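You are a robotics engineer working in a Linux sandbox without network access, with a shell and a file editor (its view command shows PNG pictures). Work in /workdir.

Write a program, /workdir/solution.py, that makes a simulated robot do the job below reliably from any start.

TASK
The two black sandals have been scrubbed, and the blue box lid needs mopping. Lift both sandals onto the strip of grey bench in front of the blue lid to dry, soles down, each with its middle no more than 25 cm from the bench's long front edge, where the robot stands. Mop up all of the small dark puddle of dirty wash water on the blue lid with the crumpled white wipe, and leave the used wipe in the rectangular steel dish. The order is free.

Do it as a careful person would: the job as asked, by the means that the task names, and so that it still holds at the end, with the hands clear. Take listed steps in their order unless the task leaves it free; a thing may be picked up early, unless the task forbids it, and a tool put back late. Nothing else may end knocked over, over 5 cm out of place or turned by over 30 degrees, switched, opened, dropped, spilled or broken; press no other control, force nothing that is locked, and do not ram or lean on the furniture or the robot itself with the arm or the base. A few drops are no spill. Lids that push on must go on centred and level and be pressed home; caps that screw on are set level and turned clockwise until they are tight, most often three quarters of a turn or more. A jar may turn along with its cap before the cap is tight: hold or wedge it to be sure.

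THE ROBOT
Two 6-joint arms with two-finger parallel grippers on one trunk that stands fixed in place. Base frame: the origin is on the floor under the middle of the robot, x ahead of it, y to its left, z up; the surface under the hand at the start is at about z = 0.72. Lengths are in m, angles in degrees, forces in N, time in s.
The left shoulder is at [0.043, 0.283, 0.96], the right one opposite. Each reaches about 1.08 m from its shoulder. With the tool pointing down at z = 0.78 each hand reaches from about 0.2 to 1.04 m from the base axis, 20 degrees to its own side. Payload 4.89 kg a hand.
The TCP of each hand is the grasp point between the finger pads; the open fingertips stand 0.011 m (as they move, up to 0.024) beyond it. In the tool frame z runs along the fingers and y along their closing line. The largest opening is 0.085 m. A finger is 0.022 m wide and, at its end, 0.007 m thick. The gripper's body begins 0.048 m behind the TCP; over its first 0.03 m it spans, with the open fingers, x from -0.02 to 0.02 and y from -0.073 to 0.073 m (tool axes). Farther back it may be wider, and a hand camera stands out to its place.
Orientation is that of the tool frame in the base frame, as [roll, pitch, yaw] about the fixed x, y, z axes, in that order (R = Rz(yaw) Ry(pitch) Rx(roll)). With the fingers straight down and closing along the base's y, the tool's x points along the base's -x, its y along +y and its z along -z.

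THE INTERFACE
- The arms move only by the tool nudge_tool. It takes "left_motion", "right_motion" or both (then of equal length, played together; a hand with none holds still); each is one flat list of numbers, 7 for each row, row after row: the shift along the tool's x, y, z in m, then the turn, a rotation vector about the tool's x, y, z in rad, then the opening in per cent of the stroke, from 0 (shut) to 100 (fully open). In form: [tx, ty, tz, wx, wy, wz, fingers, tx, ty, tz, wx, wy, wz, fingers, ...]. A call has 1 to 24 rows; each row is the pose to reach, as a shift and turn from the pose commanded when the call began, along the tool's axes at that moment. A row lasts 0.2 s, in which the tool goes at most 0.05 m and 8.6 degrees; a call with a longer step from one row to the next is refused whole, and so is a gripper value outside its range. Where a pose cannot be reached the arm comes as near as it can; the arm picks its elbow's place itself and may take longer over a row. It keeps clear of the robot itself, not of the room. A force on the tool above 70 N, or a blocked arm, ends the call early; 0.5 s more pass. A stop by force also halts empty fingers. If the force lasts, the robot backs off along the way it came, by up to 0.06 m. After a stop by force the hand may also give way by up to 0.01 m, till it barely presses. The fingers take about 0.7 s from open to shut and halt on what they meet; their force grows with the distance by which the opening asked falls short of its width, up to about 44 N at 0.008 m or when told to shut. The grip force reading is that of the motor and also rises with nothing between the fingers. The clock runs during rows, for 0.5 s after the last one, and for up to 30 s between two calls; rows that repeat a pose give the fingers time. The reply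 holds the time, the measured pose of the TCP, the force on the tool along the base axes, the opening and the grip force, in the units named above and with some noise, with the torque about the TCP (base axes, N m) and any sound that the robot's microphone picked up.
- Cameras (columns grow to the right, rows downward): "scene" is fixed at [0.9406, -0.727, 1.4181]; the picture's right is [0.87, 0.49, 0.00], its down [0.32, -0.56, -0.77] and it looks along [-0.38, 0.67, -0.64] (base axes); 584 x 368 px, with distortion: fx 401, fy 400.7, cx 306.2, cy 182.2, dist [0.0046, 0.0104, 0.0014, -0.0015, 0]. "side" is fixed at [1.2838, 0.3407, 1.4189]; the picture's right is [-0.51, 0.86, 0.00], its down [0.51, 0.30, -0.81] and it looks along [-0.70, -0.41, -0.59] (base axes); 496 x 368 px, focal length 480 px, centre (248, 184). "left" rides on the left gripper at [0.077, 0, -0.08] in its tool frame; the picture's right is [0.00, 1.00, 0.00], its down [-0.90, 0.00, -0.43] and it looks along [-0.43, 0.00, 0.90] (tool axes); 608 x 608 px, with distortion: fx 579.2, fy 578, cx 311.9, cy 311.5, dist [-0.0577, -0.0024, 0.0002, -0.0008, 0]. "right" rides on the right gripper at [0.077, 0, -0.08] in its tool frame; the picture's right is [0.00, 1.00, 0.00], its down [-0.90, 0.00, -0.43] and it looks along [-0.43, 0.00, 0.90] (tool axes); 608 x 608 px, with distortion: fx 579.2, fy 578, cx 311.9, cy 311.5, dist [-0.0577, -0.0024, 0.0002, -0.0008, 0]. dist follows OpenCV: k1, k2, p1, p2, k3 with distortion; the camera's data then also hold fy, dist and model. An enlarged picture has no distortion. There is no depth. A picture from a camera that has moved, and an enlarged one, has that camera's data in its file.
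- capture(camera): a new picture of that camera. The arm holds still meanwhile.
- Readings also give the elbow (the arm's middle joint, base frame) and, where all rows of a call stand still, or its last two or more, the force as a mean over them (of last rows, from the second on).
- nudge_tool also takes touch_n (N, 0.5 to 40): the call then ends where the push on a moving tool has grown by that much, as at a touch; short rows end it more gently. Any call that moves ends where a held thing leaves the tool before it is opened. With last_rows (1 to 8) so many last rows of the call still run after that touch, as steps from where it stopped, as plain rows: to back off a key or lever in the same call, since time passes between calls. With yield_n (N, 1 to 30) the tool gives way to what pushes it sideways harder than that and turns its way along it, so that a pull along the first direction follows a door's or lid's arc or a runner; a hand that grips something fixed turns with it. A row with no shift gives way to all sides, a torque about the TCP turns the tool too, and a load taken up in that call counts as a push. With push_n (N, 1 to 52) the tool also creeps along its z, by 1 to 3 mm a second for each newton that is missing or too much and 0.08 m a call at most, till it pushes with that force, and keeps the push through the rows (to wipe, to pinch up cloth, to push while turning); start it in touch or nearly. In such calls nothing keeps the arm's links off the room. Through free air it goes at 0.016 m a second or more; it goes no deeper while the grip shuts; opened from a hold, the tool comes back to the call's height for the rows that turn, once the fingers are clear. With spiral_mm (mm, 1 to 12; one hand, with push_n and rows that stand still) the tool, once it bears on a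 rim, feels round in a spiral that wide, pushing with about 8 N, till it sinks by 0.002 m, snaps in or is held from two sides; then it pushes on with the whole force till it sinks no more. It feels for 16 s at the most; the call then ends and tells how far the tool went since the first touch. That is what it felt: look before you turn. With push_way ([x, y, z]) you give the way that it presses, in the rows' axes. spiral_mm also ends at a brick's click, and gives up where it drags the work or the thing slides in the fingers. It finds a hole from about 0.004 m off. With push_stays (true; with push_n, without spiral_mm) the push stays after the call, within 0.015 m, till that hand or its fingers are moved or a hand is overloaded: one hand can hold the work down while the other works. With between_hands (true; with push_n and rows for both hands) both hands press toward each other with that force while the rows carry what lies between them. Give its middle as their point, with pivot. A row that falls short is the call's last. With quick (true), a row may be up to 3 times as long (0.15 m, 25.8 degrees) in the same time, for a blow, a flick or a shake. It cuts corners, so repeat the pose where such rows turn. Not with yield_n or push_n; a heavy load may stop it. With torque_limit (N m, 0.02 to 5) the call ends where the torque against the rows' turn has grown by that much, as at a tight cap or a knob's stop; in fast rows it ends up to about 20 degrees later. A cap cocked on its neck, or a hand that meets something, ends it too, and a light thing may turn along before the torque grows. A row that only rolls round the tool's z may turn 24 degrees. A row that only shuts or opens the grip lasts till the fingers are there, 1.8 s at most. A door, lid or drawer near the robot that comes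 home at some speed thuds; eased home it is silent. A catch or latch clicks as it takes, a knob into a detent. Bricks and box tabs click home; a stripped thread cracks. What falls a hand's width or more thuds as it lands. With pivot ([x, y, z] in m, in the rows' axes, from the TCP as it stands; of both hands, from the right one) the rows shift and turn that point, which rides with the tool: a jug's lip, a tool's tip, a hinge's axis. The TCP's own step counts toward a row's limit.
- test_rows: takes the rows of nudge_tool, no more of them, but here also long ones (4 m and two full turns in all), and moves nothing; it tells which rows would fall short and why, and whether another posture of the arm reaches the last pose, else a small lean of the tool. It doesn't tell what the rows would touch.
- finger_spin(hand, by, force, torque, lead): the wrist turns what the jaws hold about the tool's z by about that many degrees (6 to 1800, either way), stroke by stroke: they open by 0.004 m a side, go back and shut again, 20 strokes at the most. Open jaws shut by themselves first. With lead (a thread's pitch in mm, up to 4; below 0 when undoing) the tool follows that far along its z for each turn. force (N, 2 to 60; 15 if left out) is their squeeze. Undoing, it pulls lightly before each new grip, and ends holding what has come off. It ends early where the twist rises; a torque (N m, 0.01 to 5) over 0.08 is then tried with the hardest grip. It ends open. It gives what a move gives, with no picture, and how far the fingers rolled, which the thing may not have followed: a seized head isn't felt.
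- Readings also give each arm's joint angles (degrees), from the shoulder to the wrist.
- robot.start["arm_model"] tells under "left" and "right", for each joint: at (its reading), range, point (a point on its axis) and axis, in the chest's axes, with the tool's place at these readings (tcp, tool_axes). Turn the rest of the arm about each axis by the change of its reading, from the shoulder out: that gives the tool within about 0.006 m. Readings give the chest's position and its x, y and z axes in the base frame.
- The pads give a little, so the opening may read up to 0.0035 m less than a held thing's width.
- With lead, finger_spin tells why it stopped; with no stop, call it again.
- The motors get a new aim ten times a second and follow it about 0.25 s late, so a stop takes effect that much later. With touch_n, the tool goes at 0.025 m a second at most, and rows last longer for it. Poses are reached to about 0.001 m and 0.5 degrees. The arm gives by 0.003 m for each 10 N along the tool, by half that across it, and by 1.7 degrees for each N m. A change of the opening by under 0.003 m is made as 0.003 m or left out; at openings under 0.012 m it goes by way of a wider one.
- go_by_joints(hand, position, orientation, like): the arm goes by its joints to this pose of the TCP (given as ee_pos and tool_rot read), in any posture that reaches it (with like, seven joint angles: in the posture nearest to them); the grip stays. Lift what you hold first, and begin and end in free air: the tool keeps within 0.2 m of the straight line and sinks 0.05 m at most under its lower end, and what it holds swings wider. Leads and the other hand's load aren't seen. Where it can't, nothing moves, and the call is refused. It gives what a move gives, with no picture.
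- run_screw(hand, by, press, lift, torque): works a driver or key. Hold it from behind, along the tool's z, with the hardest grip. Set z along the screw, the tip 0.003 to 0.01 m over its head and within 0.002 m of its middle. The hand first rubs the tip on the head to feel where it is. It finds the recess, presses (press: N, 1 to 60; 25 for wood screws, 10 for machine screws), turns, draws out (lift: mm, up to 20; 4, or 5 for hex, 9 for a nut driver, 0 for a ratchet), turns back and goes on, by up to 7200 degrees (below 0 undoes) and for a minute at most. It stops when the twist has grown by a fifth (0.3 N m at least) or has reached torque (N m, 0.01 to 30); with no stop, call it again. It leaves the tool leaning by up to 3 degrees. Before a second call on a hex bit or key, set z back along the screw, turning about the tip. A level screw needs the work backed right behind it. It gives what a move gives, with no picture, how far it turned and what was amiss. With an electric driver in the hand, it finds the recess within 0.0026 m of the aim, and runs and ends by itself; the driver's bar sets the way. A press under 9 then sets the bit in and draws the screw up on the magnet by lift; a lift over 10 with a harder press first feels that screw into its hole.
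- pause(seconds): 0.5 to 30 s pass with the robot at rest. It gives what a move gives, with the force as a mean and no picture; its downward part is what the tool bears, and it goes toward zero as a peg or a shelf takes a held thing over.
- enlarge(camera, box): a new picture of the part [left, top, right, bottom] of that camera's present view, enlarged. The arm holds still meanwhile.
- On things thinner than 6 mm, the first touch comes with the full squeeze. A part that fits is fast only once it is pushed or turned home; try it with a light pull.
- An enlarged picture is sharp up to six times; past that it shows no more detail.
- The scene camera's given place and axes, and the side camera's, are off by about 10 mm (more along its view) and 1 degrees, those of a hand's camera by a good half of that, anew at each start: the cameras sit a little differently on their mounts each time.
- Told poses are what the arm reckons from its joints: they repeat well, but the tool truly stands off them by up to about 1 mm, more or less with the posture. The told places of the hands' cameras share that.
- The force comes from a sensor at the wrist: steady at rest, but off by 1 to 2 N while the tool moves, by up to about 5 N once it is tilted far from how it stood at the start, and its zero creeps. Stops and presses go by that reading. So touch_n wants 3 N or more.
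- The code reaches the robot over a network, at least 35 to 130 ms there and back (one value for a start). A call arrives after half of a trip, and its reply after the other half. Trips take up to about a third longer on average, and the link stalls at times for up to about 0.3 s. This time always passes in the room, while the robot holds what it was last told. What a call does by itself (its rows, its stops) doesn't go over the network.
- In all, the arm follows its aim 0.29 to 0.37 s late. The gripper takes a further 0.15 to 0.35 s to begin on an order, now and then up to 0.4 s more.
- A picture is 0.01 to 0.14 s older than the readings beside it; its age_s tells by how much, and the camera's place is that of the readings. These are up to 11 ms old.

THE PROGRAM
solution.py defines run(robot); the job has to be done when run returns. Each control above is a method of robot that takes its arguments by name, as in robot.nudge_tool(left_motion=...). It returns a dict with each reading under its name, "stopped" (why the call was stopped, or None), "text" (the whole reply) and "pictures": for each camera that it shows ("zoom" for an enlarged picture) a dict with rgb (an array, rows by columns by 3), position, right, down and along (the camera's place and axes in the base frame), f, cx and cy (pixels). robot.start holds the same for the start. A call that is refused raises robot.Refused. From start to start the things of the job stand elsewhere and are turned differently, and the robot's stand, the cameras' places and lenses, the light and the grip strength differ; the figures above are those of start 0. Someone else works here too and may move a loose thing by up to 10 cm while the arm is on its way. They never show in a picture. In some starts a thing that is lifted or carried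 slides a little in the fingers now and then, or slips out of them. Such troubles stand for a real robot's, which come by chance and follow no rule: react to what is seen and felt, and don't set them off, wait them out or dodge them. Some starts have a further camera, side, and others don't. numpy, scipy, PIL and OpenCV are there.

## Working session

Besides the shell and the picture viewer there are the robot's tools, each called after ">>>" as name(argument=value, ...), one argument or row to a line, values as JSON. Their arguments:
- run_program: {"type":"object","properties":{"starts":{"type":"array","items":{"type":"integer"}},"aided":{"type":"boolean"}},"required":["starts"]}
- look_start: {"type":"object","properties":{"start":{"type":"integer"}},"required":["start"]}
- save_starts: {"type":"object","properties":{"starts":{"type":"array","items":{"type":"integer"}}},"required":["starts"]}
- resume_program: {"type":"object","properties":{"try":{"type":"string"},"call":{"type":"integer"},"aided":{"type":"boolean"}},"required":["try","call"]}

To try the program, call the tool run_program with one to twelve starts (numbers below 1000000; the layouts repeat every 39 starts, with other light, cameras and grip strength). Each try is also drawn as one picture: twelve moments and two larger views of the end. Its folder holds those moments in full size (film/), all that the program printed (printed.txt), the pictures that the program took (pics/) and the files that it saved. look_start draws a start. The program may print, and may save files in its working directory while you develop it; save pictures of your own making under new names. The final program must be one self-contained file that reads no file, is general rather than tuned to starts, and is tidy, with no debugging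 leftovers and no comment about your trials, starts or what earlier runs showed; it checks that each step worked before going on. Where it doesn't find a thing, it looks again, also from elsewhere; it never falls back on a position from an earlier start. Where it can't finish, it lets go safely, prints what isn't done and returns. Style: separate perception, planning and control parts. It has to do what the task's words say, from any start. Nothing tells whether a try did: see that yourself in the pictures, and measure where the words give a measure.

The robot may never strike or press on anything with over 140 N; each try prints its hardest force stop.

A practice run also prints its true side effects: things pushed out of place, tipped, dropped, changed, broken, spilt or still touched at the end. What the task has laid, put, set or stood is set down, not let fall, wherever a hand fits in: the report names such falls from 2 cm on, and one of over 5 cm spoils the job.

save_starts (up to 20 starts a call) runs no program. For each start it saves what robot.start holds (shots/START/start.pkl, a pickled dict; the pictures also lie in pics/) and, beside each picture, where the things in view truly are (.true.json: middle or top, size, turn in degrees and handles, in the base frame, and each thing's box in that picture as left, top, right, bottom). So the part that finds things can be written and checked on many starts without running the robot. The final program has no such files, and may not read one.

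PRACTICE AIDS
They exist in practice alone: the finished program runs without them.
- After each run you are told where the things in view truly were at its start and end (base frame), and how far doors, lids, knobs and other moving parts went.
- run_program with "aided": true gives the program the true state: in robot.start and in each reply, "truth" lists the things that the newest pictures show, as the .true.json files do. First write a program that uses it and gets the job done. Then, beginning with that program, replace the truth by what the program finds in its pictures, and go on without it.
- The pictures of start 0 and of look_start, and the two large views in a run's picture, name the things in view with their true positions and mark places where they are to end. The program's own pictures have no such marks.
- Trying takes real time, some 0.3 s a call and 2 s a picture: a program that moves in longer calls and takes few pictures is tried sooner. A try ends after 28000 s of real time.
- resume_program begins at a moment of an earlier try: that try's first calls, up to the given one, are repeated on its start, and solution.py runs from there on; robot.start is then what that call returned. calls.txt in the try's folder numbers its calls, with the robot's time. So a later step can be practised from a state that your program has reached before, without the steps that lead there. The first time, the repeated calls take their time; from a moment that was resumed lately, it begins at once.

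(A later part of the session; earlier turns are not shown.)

```bash
cd /workdir; mkdir -p dev view; cat > dev/mont.py <<'E'
import sys, cv2, numpy as np, os
def mont(paths,out,cols=3,scale=1.0,labels=None):
    ims=[]
    for i,p in enumerate(paths):
        im=cv2.imread(p) if isinstance(p,str) else p
        if im is None: continue
        if scale!=1: im=cv2.resize(im,None,fx=scale,fy=scale,interpolation=cv2.INTER_AREA if scale<1 else cv2.INTER_CUBIC)
        im=im.copy()
        cv2.putText(im,str(labels[i]) if labels else (p[-28:] if isinstance(p,str) else str(i)),(4,14),0,0.5,(0,255,255),1)
        ims.append(im)
    h=max(i.shape[0] for i in ims); w=max(i.shape[1] for i in ims)
    rows=(len(ims)+cols-1)//cols
    M=np.zeros((rows*h,cols*w,3),np.uint8)
    for k,im in enumerate(ims):
        M[k//cols*h:k//cols*h+im.shape[0],k%cols*w:k%cols*w+im.shape[1]]=im
    cv2.imwrite(out,M)
if __name__=='__main__':
    mont(sys.argv[4:],sys.argv[1],int(sys.argv[2]),float(sys.argv[3]))
E
python3 dev/mont.py view/a.png 3 1 $(for i in 0 1 2 3 4 5 6 7 8 9 10 11; do echo shots/$i/pics/000_scene.png; done)
python3 dev/mont.py view/b.png 3 1 $(for i in 12 13 14 15 16 17 18 19 20 21 22 23; do echo shots/$i/pics/000_scene.png; done)
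python3 - <<'E'
import json,pickle,glob
for i in range(26):
    s=pickle.load(open(f'shots/{i}/start.pkl','rb'))
    T={}
    for f in glob.glob(f'shots/{i}/pics/*.true.json'):
        for t in json.load(open(f))['things']: T[t['name']]=t
    print(i,list(s['pictures']),s['left_ee_pos'],s['right_ee_pos'],s['left_tool_rot'],s['right_tool_rot'],s['chest position'])
    for n,t in T.items():
        if n in('cotton swab','steel pump dish'):continue
        print('    ',n,t.get('centre',t.get('top')),t.get('size'),t.get('yaw'),t.get('foot_top_z'),t.get('top_z',''),t.get('lies_open',''))
E
```

```text
0 ['scene', 'right', 'left', 'side'] [0.6527, 0.2107, 1.0369] [0.5642, -0.233, 1.0176] [-180.0, 0.0, 180.0] [180.0, 0.0, -180.0] [-0.0002, 0.0002, 0.9602]
     black right sandal [0.716, 0.209, 0.76] [0.27, 0.108, 0.079] 136.0 [0.72, 0.799]  
     bench front [0.378, 0.12, 0.72] [1.28, 0.26] -90.0 None  
     black left sandal [0.901, -0.095, 0.76] [0.27, 0.108, 0.079] 173.0 [0.72, 0.799]  
     white wipe [0.759, -0.385, 0.731] None None None 0.75 0.61
     steel dish for used swabs [0.364, -0.24, 0.729] [0.13, 0.09, 0.018] 131.0 [0.72, 0.738]  
     steel pump collar [0.93, 0.192, 0.768] [0.043, 0.043, 0.072] -81.0 [0.732, 0.804]  
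     pale blue toothbrush [0.72, 0.4, 0.727] [0.177, 0.012, 0.015] 0.0 [0.72, 0.735]  
1 ['scene', 'right', 'left', 'side'] [0.5563, 0.2052, 0.9952] [0.6073, -0.2105, 1.0763] [180.0, 0.0, -179.9] [-180.0, 0.0, -180.0] [-0.0, -0.0, 0.96]
     black right sandal [0.716, 0.259, 0.76] [0.27, 0.108, 0.079] 136.0 [0.72, 0.799]  
     bench front [0.378, 0.17, 0.72] [1.28, 0.26] -90.0 None  
     black left sandal [0.878, -0.019, 0.76] [0.27, 0.108, 0.079] -141.0 [0.72, 0.799]  
     white wipe [0.759, -0.335, 0.731] None None None 0.75 0.61
     steel dish for used swabs [0.445, -0.39, 0.729] [0.13, 0.09, 0.018] 103.0 [0.72, 0.738]  
     pale blue toothbrush [0.72, 0.45, 0.727] [0.177, 0.012, 0.015] 0.0 [0.72, 0.735]  
     steel pump collar [0.93, 0.242, 0.768] [0.043, 0.043, 0.072] -81.0 [0.732, 0.804]  
     yellow hand brush [0.44, 0.55, 0.732] [0.155, 0.032, 0.024] -90.0 [0.72, 0.744]  
     white bowl [0.918, 0.13, 0.75] [0.11, 0.108, 0.059] -90.0 [0.72, 0.779]  
     glass pump bottle [0.93, 0.242, 0.76] [0.054, 0.054, 0.08] -81.0 [0.72, 0.8]  
2 ['scene', 'right', 'left', 'side'] [0.5536, 0.2932, 1.0602] [0.6148, -0.1727, 1.0264] [180.0, 0.0, -180.0] [180.0, 0.0, 180.0] [0.0001, 0.0, 0.9601]
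     black right sandal [0.766, 0.309, 0.76] [0.27, 0.108, 0.079] 136.0 [0.72, 0.799]  
     bench front [0.428, 0.22, 0.72] [1.28, 0.26] -90.0 None  
     black left sandal [0.948, 0.029, 0.76] [0.27, 0.108, 0.079] -162.0 [0.72, 0.799]  
     white wipe [0.809, -0.285, 0.731] None None None 0.75 0.61
     steel dish for used swabs [0.559, -0.404, 0.729] [0.13, 0.09, 0.018] -22.0 [0.72, 0.738]  
     cream brush cup [0.66, -0.52, 0.768] [0.076, 0.074, 0.095] -90.0 [0.72, 0.815]  
     yellow hand brush [0.49, 0.6, 0.732] [0.155, 0.032, 0.024] -90.0 [0.72, 0.744]  
3 ['scene', 'right', 'left', 'side'] [0.636, 0.3784, 1.0225] [0.5423, -0.1412, 1.0313] [-180.0, 0.0, -180.0] [-180.0, 0.0, 180.0] [-0.0, 0.0, 0.96]
     black right sandal [0.766, 0.309, 0.76] [0.27, 0.108, 0.079] 136.0 [0.72, 0.799]  
     bench front [0.428, 0.22, 0.72] [1.28, 0.26] -90.0 None  
     black left sandal [0.98, -0.052, 0.76] [0.27, 0.108, 0.079] 128.0 [0.72, 0.799]  
     white wipe [0.809, -0.285, 0.731] None None None 0.75 0.61
     steel dish for used swabs [0.515, -0.15, 0.729] [0.13, 0.09, 0.018] -150.0 [0.72, 0.738]  
     pale blue toothbrush [0.77, 0.5, 0.727] [0.177, 0.012, 0.015] 0.0 [0.72, 0.735]  
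     yellow hand brush [0.49, 0.6, 0.732] [0.155, 0.032, 0.024] -90.0 [0.72, 0.744]  
4 ['scene', 'right', 'left', 'side'] [0.6966, 0.3409, 1.0043] [0.6687, -0.3081, 1.0416] [180.0, 0.0, 180.0] [-180.0, 0.0, 180.0] [0.0001, 0.0, 0.96]
     black right sandal [0.716, 0.259, 0.76] [0.27, 0.108, 0.079] 136.0 [0.72, 0.799]  
     bench front [0.378, 0.17, 0.72] [1.28, 0.26] -90.0 None  
     black left sandal [0.893, -0.045, 0.76] [0.27, 0.108, 0.079] -166.0 [0.72, 0.799]  
     white wipe [0.759, -0.335, 0.731] None None None 0.75 0.61
     steel dish for used swabs [0.578, -0.354, 0.729] [0.13, 0.09, 0.018] 153.0 [0.72, 0.738]  
     pale blue toothbrush [0.72, 0.45, 0.727] [0.177, 0.012, 0.015] 0.0 [0.72, 0.735]  
5 ['scene', 'right', 'left', 'side'] [0.5334, 0.2643, 1.0341] [0.5515, -0.0992, 1.0667] [-180.0, 0.0, -180.0] [179.9, 0.0, 179.9] [-0.0, -0.0001, 0.9599]
     black right sandal [0.716, 0.309, 0.76] [0.27, 0.108, 0.079] 136.0 [0.72, 0.799]  
     bench front [0.378, 0.22, 0.72] [1.28, 0.26] -90.0 None  
     black left sandal [0.906, 0.017, 0.76] [0.27, 0.108, 0.079] -25.0 [0.72, 0.799]  
     white wipe [0.759, -0.285, 0.731] None None None 0.75 0.61
     steel dish for used swabs [0.383, -0.106, 0.729] [0.13, 0.09, 0.018] -6.0 [0.72, 0.738]  
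     pale blue toothbrush [0.72, 0.5, 0.727] [0.177, 0.012, 0.015] 0.0 [0.72, 0.735]  
6 ['scene', 'right', 'left', 'side'] [0.6396, 0.3424, 1.0146] [0.6638, -0.1883, 0.9758] [180.0, 0.0, 180.0] [180.0, 0.0, 179.9] [-0.0001, 0.0, 0.9601]
     black right sandal [0.716, 0.259, 0.76] [0.27, 0.108, 0.079] 136.0 [0.72, 0.799]  
     bench front [0.378, 0.17, 0.72] [1.28, 0.26] -90.0 None  
     black left sandal [0.89, -0.044, 0.76] [0.27, 0.108, 0.079] 163.0 [0.72, 0.799]  
     white wipe [0.759, -0.335, 0.731] None None None 0.75 0.61
     steel dish for used swabs [0.453, -0.202, 0.729] [0.13, 0.09, 0.018] -54.0 [0.72, 0.738]  
     pale blue toothbrush [0.72, 0.45, 0.727] [0.177, 0.012, 0.015] 0.0 [0.72, 0.735]  
7 ['scene', 'right', 'left', 'side'] [0.5167, 0.2178, 1.0803] [0.574, -0.2643, 1.0243] [180.0, 0.1, 179.9] [180.0, 0.0, 180.0] [0.0001, -0.0, 0.96]
     black right sandal [0.716, 0.259, 0.76] [0.27, 0.108, 0.079] 136.0 [0.72, 0.799]  
     bench front [0.378, 0.17, 0.72] [1.28, 0.26] -90.0 None  
     black left sandal [0.837, -0.037, 0.76] [0.27, 0.108, 0.079] 26.0 [0.72, 0.799]  
     white wipe [0.759, -0.335, 0.731] None None None 0.75 0.61
     steel dish for used swabs [0.582, -0.284, 0.729] [0.13, 0.09, 0.018] 49.0 [0.72, 0.738]  
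     cream brush cup [0.61, -0.57, 0.768] [0.076, 0.074, 0.095] -90.0 [0.72, 0.815]  
8 ['scene', 'right', 'left', 'side'] [0.5896, 0.2758, 1.0594] [0.6584, -0.3236, 1.027] [-180.0, 0.1, 180.0] [180.0, 0.0, 180.0] [-0.0002, -0.0001, 0.9599]
     black right sandal [0.716, 0.259, 0.76] [0.27, 0.108, 0.079] 136.0 [0.72, 0.799]  
     bench front [0.378, 0.17, 0.72] [1.28, 0.26] -90.0 None  
     black left sandal [0.813, -0.058, 0.76] [0.27, 0.108, 0.079] -6.0 [0.72, 0.799]  
     white wipe [0.759, -0.335, 0.731] None None None 0.75 0.62
     steel dish for used swabs [0.655, -0.254, 0.729] [0.13, 0.09, 0.018] 173.0 [0.72, 0.738]  
     cream brush cup [0.61, -0.57, 0.768] [0.076, 0.074, 0.095] -90.0 [0.72, 0.815]  
     pale blue toothbrush [0.72, 0.45, 0.727] [0.177, 0.012, 0.015] 0.0 [0.72, 0.735]  
     sponge [0.75, -0.61, 0.736] None None None 0.752 
     steel pump collar [0.93, 0.242, 0.768] [0.043, 0.043, 0.072] -81.0 [0.732, 0.804]  
9 ['scene', 'right', 'left', 'side'] [0.54, 0.1505, 1.0373] [0.5799, -0.2483, 1.0602] [180.0, 0.0, -180.0] [180.0, 0.0, -180.0] [0.0001, -0.0001, 0.9599]
     black right sandal [0.716, 0.209, 0.76] [0.27, 0.108, 0.079] 136.0 [0.72, 0.799]  
     bench front [0.378, 0.12, 0.72] [1.28, 0.26] -90.0 None  
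     black left sandal [0.96, -0.142, 0.76] [0.27, 0.108, 0.079] -43.0 [0.72, 0.799]  
     white wipe [0.759, -0.385, 0.731] None None None 0.75 0.61
     steel dish for used swabs [0.504, -0.277, 0.729] [0.13, 0.09, 0.018] 48.0 [0.72, 0.738]  
     pale blue toothbrush [0.72, 0.4, 0.727] [0.177, 0.012, 0.015] 0.0 [0.72, 0.735]  
10 ['scene', 'right', 'left', 'side'] [0.5941, 0.2971, 0.9928] [0.5297, -0.1835, 1.064] [-180.0, 0.0, 180.0] [-180.0, 0.0, -180.0] [0.0001, 0.0001, 0.9601]
     black right sandal [0.766, 0.31, 0.76] [0.27, 0.108, 0.079] 136.0 [0.72, 0.799]  
     bench front [0.428, 0.22, 0.72] [1.28, 0.26] -90.0 None  
     black left sandal [0.945, 0.027, 0.76] [0.27, 0.108, 0.079] -175.0 [0.72, 0.799]  
     white wipe [0.809, -0.285, 0.731] None None None 0.75 0.61
     steel dish for used swabs [0.476, -0.358, 0.729] [0.13, 0.09, 0.018] 73.0 [0.72, 0.738]  
     pale blue toothbrush [0.77, 0.5, 0.727] [0.177, 0.012, 0.015] 0.0 [0.72, 0.735]  
     yellow hand brush [0.49, 0.6, 0.732] [0.155, 0.032, 0.024] -90.0 [0.72, 0.744]  
     steel pump collar [0.98, 0.292, 0.768] [0.043, 0.043, 0.072] -81.0 [0.732, 0.804]  
11 ['scene', 'right', 'left', 'side'] [0.5922, 0.2436, 0.9951] [0.6753, -0.2341, 1.0295] [179.9, 0.1, 179.8] [-180.0, 0.0, 180.0] [-0.0001, 0.0002, 0.9602]
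     black right sandal [0.716, 0.259, 0.76] [0.27, 0.108, 0.079] 136.0 [0.72, 0.799]  
     bench front [0.378, 0.17, 0.72] [1.28, 0.26] -90.0 None  
     black left sandal [0.895, -0.065, 0.76] [0.27, 0.108, 0.079] 175.0 [0.72, 0.799]  
     white wipe [0.759, -0.335, 0.731] None None None 0.75 0.61
     steel dish for used swabs [0.465, -0.467, 0.729] [0.13, 0.09, 0.018] 44.0 [0.72, 0.738]  
     pale blue toothbrush [0.72, 0.45, 0.727] [0.177, 0.012, 0.015] 0.0 [0.72, 0.735]  
     steel pump collar [0.93, 0.242, 0.768] [0.043, 0.043, 0.072] -81.0 [0.732, 0.804]  
12 ['scene', 'right', 'left', 'side'] [0.5244, 0.1987, 1.0279] [0.6084, -0.2891, 0.9946] [180.0, 0.0, 180.0] [180.0, 0.0, 180.0] [-0.0, 0.0, 0.96]
     black right sandal [0.716, 0.209, 0.76] [0.27, 0.108, 0.079] 136.0 [0.72, 0.799]  
     bench front [0.378, 0.12, 0.72] [1.28, 0.26] -90.0 None  
     black left sandal [0.93, -0.248, 0.76] [0.27, 0.108, 0.079] 114.0 [0.72, 0.799]  
     white wipe [0.759, -0.385, 0.731] None None None 0.75 0.61
     steel dish for used swabs [0.567, -0.507, 0.729] [0.13, 0.09, 0.018] 18.0 [0.72, 0.738]  
     cream brush cup [0.61, -0.62, 0.768] [0.076, 0.074, 0.095] -90.0 [0.72, 0.815]  
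     pale blue toothbrush [0.72, 0.4, 0.727] [0.177, 0.012, 0.015] 0.0 [0.72, 0.735]  
     yellow hand brush [0.44, 0.5, 0.732] [0.155, 0.032, 0.024] -90.0 [0.72, 0.744]  
13 ['scene', 'right', 'left', 'side'] [0.5326, 0.1732, 1.0546] [0.5204, -0.2084, 1.0242] [180.0, 0.0, -180.0] [180.0, 0.0, -180.0] [-0.0, 0.0001, 0.96]
     black right sandal [0.716, 0.209, 0.76] [0.27, 0.108, 0.079] 136.0 [0.72, 0.799]  
     bench front [0.378, 0.12, 0.72] [1.28, 0.26] -90.0 None  
     black left sandal [0.841, -0.081, 0.76] [0.27, 0.108, 0.079] -155.0 [0.72, 0.799]  
     white wipe [0.759, -0.385, 0.731] None None None 0.75 0.61
     steel dish for used swabs [0.552, -0.455, 0.729] [0.13, 0.09, 0.018] 12.0 [0.72, 0.738]  
     pale blue toothbrush [0.72, 0.4, 0.727] [0.177, 0.012, 0.015] 0.0 [0.72, 0.735]  
14 ['scene', 'right', 'left', 'side'] [0.5943, 0.214, 1.0404] [0.6369, -0.2506, 1.0658] [180.0, 0.0, 180.0] [180.0, 0.0, -180.0] [-0.0001, -0.0, 0.9601]
     black right sandal [0.716, 0.259, 0.76] [0.27, 0.108, 0.079] 136.0 [0.72, 0.799]  
     bench front [0.378, 0.17, 0.72] [1.28, 0.26] -90.0 None  
     black left sandal [0.899, -0.058, 0.76] [0.27, 0.108, 0.079] 172.0 [0.72, 0.799]  
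     white wipe [0.759, -0.335, 0.731] None None None 0.75 0.61
     steel dish for used swabs [0.487, -0.284, 0.729] [0.13, 0.09, 0.018] 138.0 [0.72, 0.738]  
     steel pump collar [0.93, 0.242, 0.768] [0.043, 0.043, 0.072] -81.0 [0.732, 0.804]  
     pale blue toothbrush [0.72, 0.45, 0.727] [0.177, 0.012, 0.015] 0.0 [0.72, 0.735]  
     cream brush cup [0.61, -0.57, 0.768] [0.076, 0.074, 0.095] -90.0 [0.72, 0.815]  
     glass pump bottle [0.93, 0.242, 0.76] [0.054, 0.054, 0.08] -81.0 [0.72, 0.8]  
15 ['scene', 'right', 'left', 'side'] [0.5844, 0.1961, 1.009] [0.6537, -0.2378, 1.0559] [-180.0, 0.0, 180.0] [180.0, 0.0, 180.0] [0.0, -0.0001, 0.9602]
     black right sandal [0.716, 0.259, 0.76] [0.27, 0.108, 0.079] 136.0 [0.72, 0.799]  
     bench front [0.378, 0.17, 0.72] [1.28, 0.26] -90.0 None  
     black left sandal [0.873, -0.029, 0.76] [0.27, 0.108, 0.079] 146.0 [0.72, 0.799]  
     white wipe [0.759, -0.335, 0.731] None None None 0.75 0.61
     steel dish for used swabs [0.521, -0.441, 0.729] [0.13, 0.09, 0.018] 39.0 [0.72, 0.738]  
     steel pump collar [0.93, 0.242, 0.768] [0.043, 0.043, 0.072] -81.0 [0.732, 0.804]  
     pale blue toothbrush [0.72, 0.45, 0.727] [0.177, 0.012, 0.015] 0.0 [0.72, 0.735]  
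     white bowl [0.918, 0.13, 0.75] [0.11, 0.108, 0.059] -90.0 [0.72, 0.779]  
     glass pump bottle [0.93, 0.242, 0.76] [0.054, 0.054, 0.08] -81.0 [0.72, 0.8]  
     clear swab tub [0.885, 0.392, 0.755] [0.098, 0.097, 0.07] -90.0 [0.72, 0.79]  
16 ['scene', 'right', 'left', 'side'] [0.5622, 0.2519, 0.9808] [0.6693, -0.2594, 1.018] [180.0, 0.0, 179.9] [-180.0, 0.0, 180.0] [0.0, -0.0001, 0.9599]
     black right sandal [0.716, 0.309, 0.76] [0.27, 0.108, 0.079] 136.0 [0.72, 0.799]  
     bench front [0.378, 0.22, 0.72] [1.28, 0.26] -90.0 None  
     black left sandal [0.907, 0.009, 0.76] [0.27, 0.108, 0.079] 168.0 [0.72, 0.799]  
     white wipe [0.759, -0.285, 0.731] None None None 0.75 0.61
     steel dish for used swabs [0.396, -0.208, 0.729] [0.13, 0.09, 0.018] -133.0 [0.72, 0.738]  
     cream brush cup [0.61, -0.52, 0.768] [0.076, 0.074, 0.095] -90.0 [0.72, 0.815]  
     pale blue toothbrush [0.72, 0.5, 0.727] [0.177, 0.012, 0.015] 0.0 [0.72, 0.735]  
     green screw cap [0.92, -0.56, 0.885] [0.035, 0.035, 0.017] -90.0 [0.876, 0.893]  
     steel pump collar [0.93, 0.292, 0.768] [0.043, 0.043, 0.072] -81.0 [0.732, 0.804]  
     sponge [0.75, -0.56, 0.736] None None None 0.752 
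17 ['scene', 'right', 'left', 'side'] [0.5854, 0.2809, 1.0783] [0.5884, -0.1539, 0.9831] [-180.0, 0.0, -179.9] [180.0, 0.0, -180.0] [-0.0001, -0.0001, 0.96]
     black right sandal [0.731, 0.323, 0.76] [0.27, 0.108, 0.079] -92.0 [0.72, 0.799]  
     bench front [0.378, 0.22, 0.72] [1.28, 0.26] -90.0 None  
     black left sandal [0.913, -0.038, 0.76] [0.27, 0.108, 0.079] 119.0 [0.72, 0.799]  
     white wipe [0.759, -0.285, 0.731] None None None 0.75 0.61
     steel dish for used swabs [0.507, -0.263, 0.729] [0.13, 0.09, 0.018] -48.0 [0.72, 0.738]  
     cream brush cup [0.61, -0.52, 0.768] [0.076, 0.074, 0.095] -90.0 [0.72, 0.815]  
     pale blue toothbrush [0.72, 0.5, 0.727] [0.177, 0.012, 0.015] 0.0 [0.72, 0.735]  
     steel pump collar [0.93, 0.292, 0.768] [0.043, 0.043, 0.072] -81.0 [0.732, 0.804]  
18 ['scene', 'right', 'left', 'side'] [0.4996, 0.2538, 1.0632] [0.6914, -0.2023, 0.9885] [-180.0, -0.1, -180.0] [-180.0, 0.0, -180.0] [-0.0, -0.0001, 0.9599]
     black right sandal [0.716, 0.259, 0.76] [0.27, 0.108, 0.079] 136.0 [0.72, 0.799]  
     bench front [0.378, 0.17, 0.72] [1.28, 0.26] -90.0 None  
     black left sandal [0.896, -0.014, 0.76] [0.27, 0.108, 0.079] 141.0 [0.72, 0.799]  
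     white wipe [0.759, -0.335, 0.731] None None None 0.75 0.61
     steel dish for used swabs [0.498, -0.095, 0.729] [0.13, 0.09, 0.018] -156.0 [0.72, 0.738]  
     yellow hand brush [0.44, 0.55, 0.732] [0.155, 0.032, 0.024] -90.0 [0.72, 0.744]  
     cream brush cup [0.61, -0.57, 0.768] [0.076, 0.074, 0.095] -90.0 [0.72, 0.815]  
19 ['scene', 'right', 'left', 'side'] [0.5597, 0.2742, 1.0385] [0.5387, -0.1537, 1.0604] [-180.0, 0.1, 179.9] [179.9, 0.0, -180.0] [0.0001, 0.0001, 0.9602]
     black right sandal [0.716, 0.259, 0.76] [0.27, 0.108, 0.079] 136.0 [0.72, 0.799]  
     bench front [0.378, 0.17, 0.72] [1.28, 0.26] -90.0 None  
     black left sandal [0.906, -0.045, 0.76] [0.27, 0.108, 0.079] 166.0 [0.72, 0.799]  
     white wipe [0.759, -0.335, 0.731] None None None 0.75 0.61
     steel dish for used swabs [0.462, -0.067, 0.729] [0.13, 0.09, 0.018] -14.0 [0.72, 0.738]  
     pale blue toothbrush [0.72, 0.45, 0.727] [0.177, 0.012, 0.015] 0.0 [0.72, 0.735]  
     yellow hand brush [0.44, 0.55, 0.732] [0.155, 0.032, 0.024] -90.0 [0.72, 0.744]  
     steel pump collar [0.93, 0.242, 0.768] [0.043, 0.043, 0.072] -81.0 [0.732, 0.804]  
20 ['scene', 'right', 'left', 'side'] [0.6094, 0.2701, 1.0319] [0.6133, -0.2987, 0.9829] [-180.0, 0.1, 180.0] [-180.0, 0.0, 180.0] [0.0002, -0.0, 0.9598]
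     black right sandal [0.716, 0.259, 0.76] [0.27, 0.108, 0.079] 136.0 [0.72, 0.799]  
     bench front [0.378, 0.17, 0.72] [1.28, 0.26] -90.0 None  
     black left sandal [0.911, -0.026, 0.76] [0.27, 0.108, 0.079] -4.0 [0.72, 0.799]  
     white wipe [0.759, -0.335, 0.731] None None None 0.75 0.61
     steel dish for used swabs [0.624, -0.291, 0.729] [0.13, 0.09, 0.018] 18.0 [0.72, 0.738]  
     cream brush cup [0.61, -0.57, 0.768] [0.076, 0.074, 0.095] -90.0 [0.72, 0.815]  
     pale blue toothbrush [0.72, 0.45, 0.727] [0.177, 0.012, 0.015] 0.0 [0.72, 0.735]  
     steel pump collar [0.93, 0.242, 0.768] [0.043, 0.043, 0.072] -81.0 [0.732, 0.804]  
21 ['scene', 'right', 'left', 'side'] [0.6385, 0.3397, 1.0207] [0.666, -0.2525, 1.0474] [-180.0, 0.1, -180.0] [180.0, 0.1, -180.0] [-0.0002, -0.0001, 0.9599]
     black right sandal [0.716, 0.209, 0.76] [0.27, 0.108, 0.079] 136.0 [0.72, 0.799]  
     bench front [0.378, 0.12, 0.72] [1.28, 0.26] -90.0 None  
     black left sandal [0.809, -0.068, 0.76] [0.27, 0.108, 0.079] -93.0 [0.72, 0.799]  
     white wipe [0.759, -0.385, 0.731] None None None 0.75 0.61
     steel dish for used swabs [0.423, -0.144, 0.729] [0.13, 0.09, 0.018] 152.0 [0.72, 0.738]  
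     pale blue toothbrush [0.72, 0.4, 0.727] [0.177, 0.012, 0.015] 0.0 [0.72, 0.735]  
22 ['scene', 'right', 'left', 'side'] [0.6824, 0.3655, 1.0228] [0.6938, -0.2634, 0.9969] [-180.0, 0.1, 180.0] [-179.9, 0.0, 180.0] [-0.0, -0.0001, 0.9598]
     black right sandal [0.766, 0.259, 0.76] [0.27, 0.108, 0.079] 136.0 [0.72, 0.799]  
     bench front [0.428, 0.17, 0.72] [1.28, 0.26] -90.0 None  
     black left sandal [0.925, -0.042, 0.76] [0.27, 0.108, 0.079] -170.0 [0.72, 0.799]  
     white wipe [0.809, -0.335, 0.731] None None None 0.75 0.61
     steel dish for used swabs [0.515, -0.34, 0.729] [0.13, 0.09, 0.018] -58.0 [0.72, 0.738]  
     pale blue toothbrush [0.77, 0.45, 0.727] [0.177, 0.012, 0.015] 0.0 [0.72, 0.735]  
23 ['scene', 'right', 'left', 'side'] [0.6825, 0.348, 1.0118] [0.5345, -0.1683, 0.9976] [180.0, 0.0, 179.9] [-179.9, 0.0, 180.0] [0.0001, 0.0001, 0.9601]
     black right sandal [0.766, 0.309, 0.76] [0.27, 0.108, 0.079] 136.0 [0.72, 0.799]  
     bench front [0.428, 0.22, 0.72] [1.28, 0.26] -90.0 None  
     black left sandal [0.944, -0.002, 0.76] [0.27, 0.108, 0.079] -9.0 [0.72, 0.799]  
     white wipe [0.809, -0.285, 0.731] None None None 0.75 0.61
     steel dish for used swabs [0.408, -0.225, 0.729] [0.13, 0.09, 0.018] -16.0 [0.72, 0.738]  
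     pale blue toothbrush [0.77, 0.5, 0.727] [0.177, 0.012, 0.015] 0.0 [0.72, 0.735]  
     steel pump collar [0.98, 0.292, 0.768] [0.043, 0.043, 0.072] -81.0 [0.732, 0.804]  
24 ['scene', 'right', 'left', 'side'] [0.6141, 0.2943, 1.0442] [0.5531, -0.2577, 0.9812] [180.0, 0.2, 179.8] [-179.9, -0.1, 179.9] [-0.0001, -0.0001, 0.9601]
     black right sandal [0.716, 0.209, 0.76] [0.27, 0.108, 0.079] 136.0 [0.72, 0.799]  
     bench front [0.378, 0.12, 0.72] [1.28, 0.26] -90.0 None  
     black left sandal [0.885, -0.075, 0.76] [0.27, 0.108, 0.079] -170.0 [0.72, 0.799]  
     white wipe [0.759, -0.385, 0.731] None None None 0.75 0.61
     steel dish for used swabs [0.548, -0.294, 0.729] [0.13, 0.09, 0.018] 141.0 [0.72, 0.738]  
     pale blue toothbrush [0.72, 0.4, 0.727] [0.177, 0.012, 0.015] 0.0 [0.72, 0.735]  
25 ['scene', 'right', 'left', 'side'] [0.7112, 0.3831, 0.9862] [0.526, -0.1921, 1.029] [-180.0, 0.1, 180.0] [180.0, 0.0, -180.0] [0.0, 0.0, 0.96]
     black right sandal [0.716, 0.259, 0.76] [0.27, 0.108, 0.079] 136.0 [0.72, 0.799]  
     bench front [0.378, 0.17, 0.72] [1.28, 0.26] -90.0 None  
     black left sandal [0.948, -0.074, 0.76] [0.27, 0.108, 0.079] 90.0 [0.72, 0.799]  
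     white wipe [0.759, -0.335, 0.731] None None None 0.75 0.61
     steel dish for used swabs [0.444, -0.293, 0.729] [0.13, 0.09, 0.018] 150.0 [0.72, 0.738]  
     pale blue toothbrush [0.72, 0.45, 0.727] [0.177, 0.012, 0.015] 0.0 [0.72, 0.735]  
```

View /workdir/view/a.png

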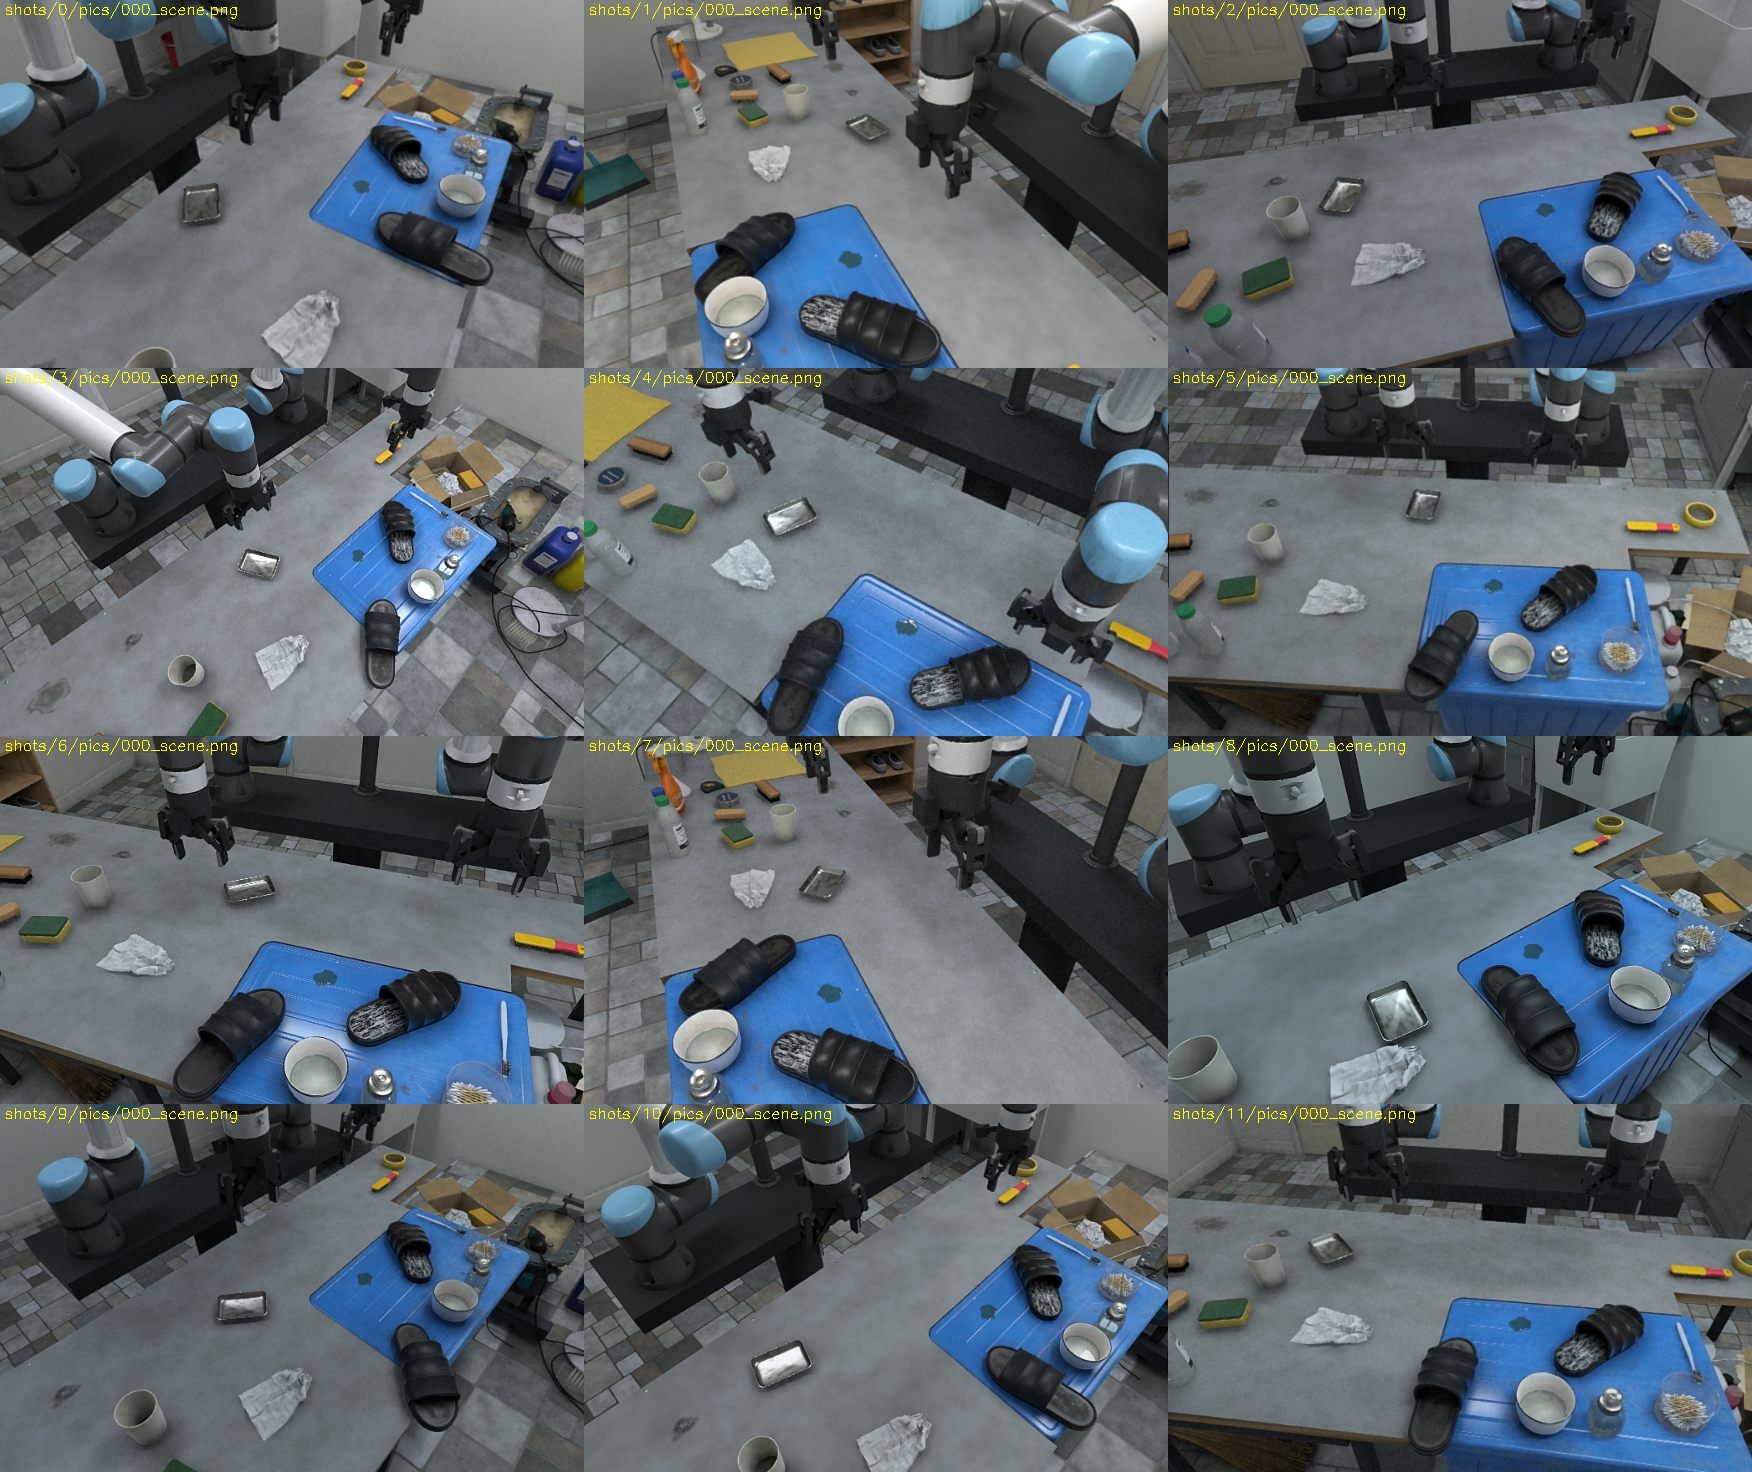

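View /workdir/view/b.png

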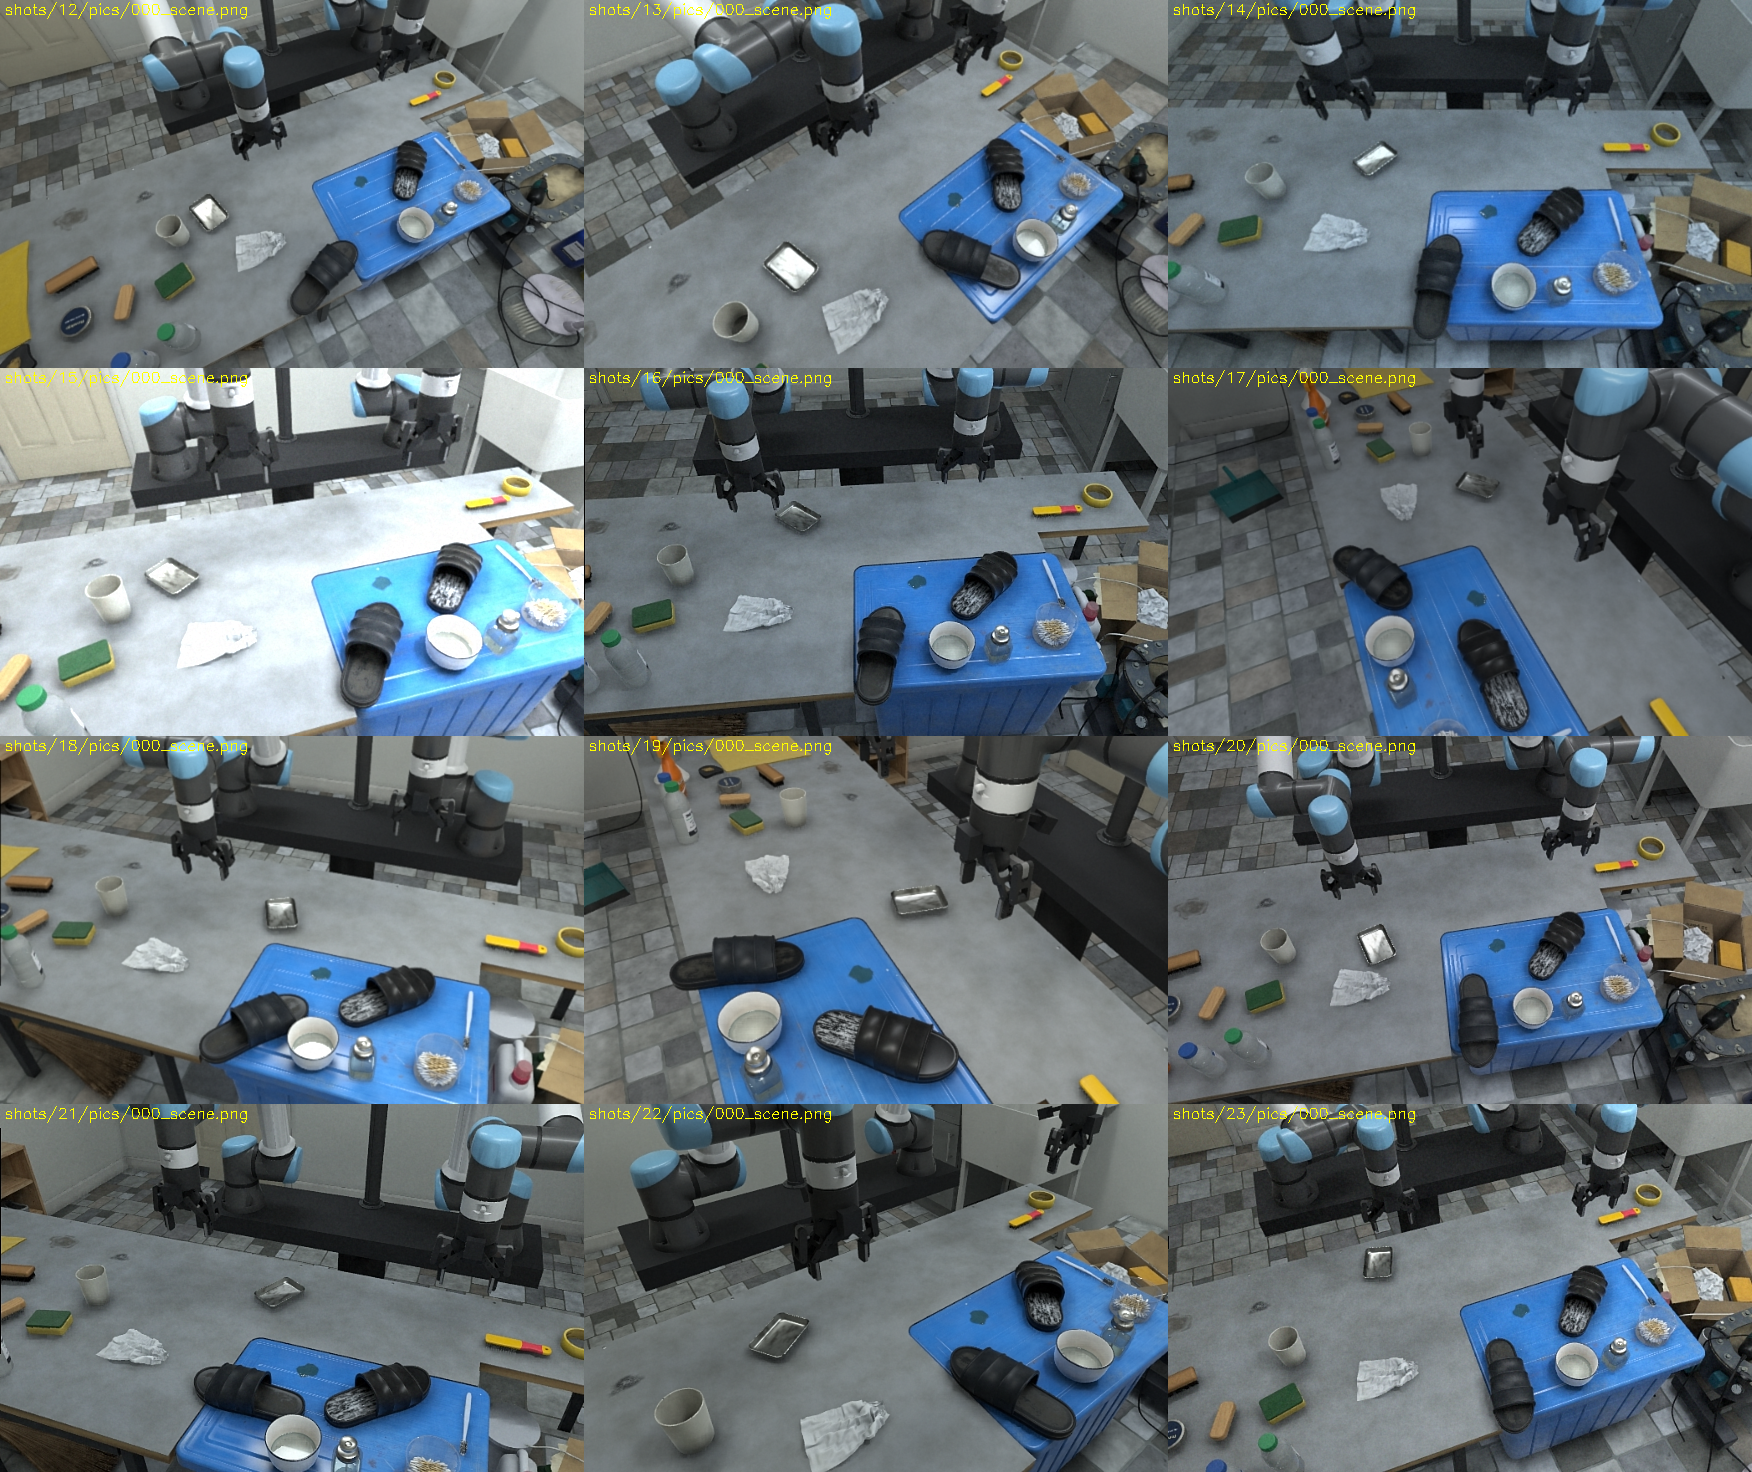

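```bash
cd /workdir; python3 dev/mont.py view/a.png 6 0.5 $(for i in 0 1 2 3 4 5 6 7 8 9 10 11 12 13 15 17 21 25; do echo shots/$i/pics/000_right.png shots/$i/pics/000_left.png; done)
```

```text
(no output)
```

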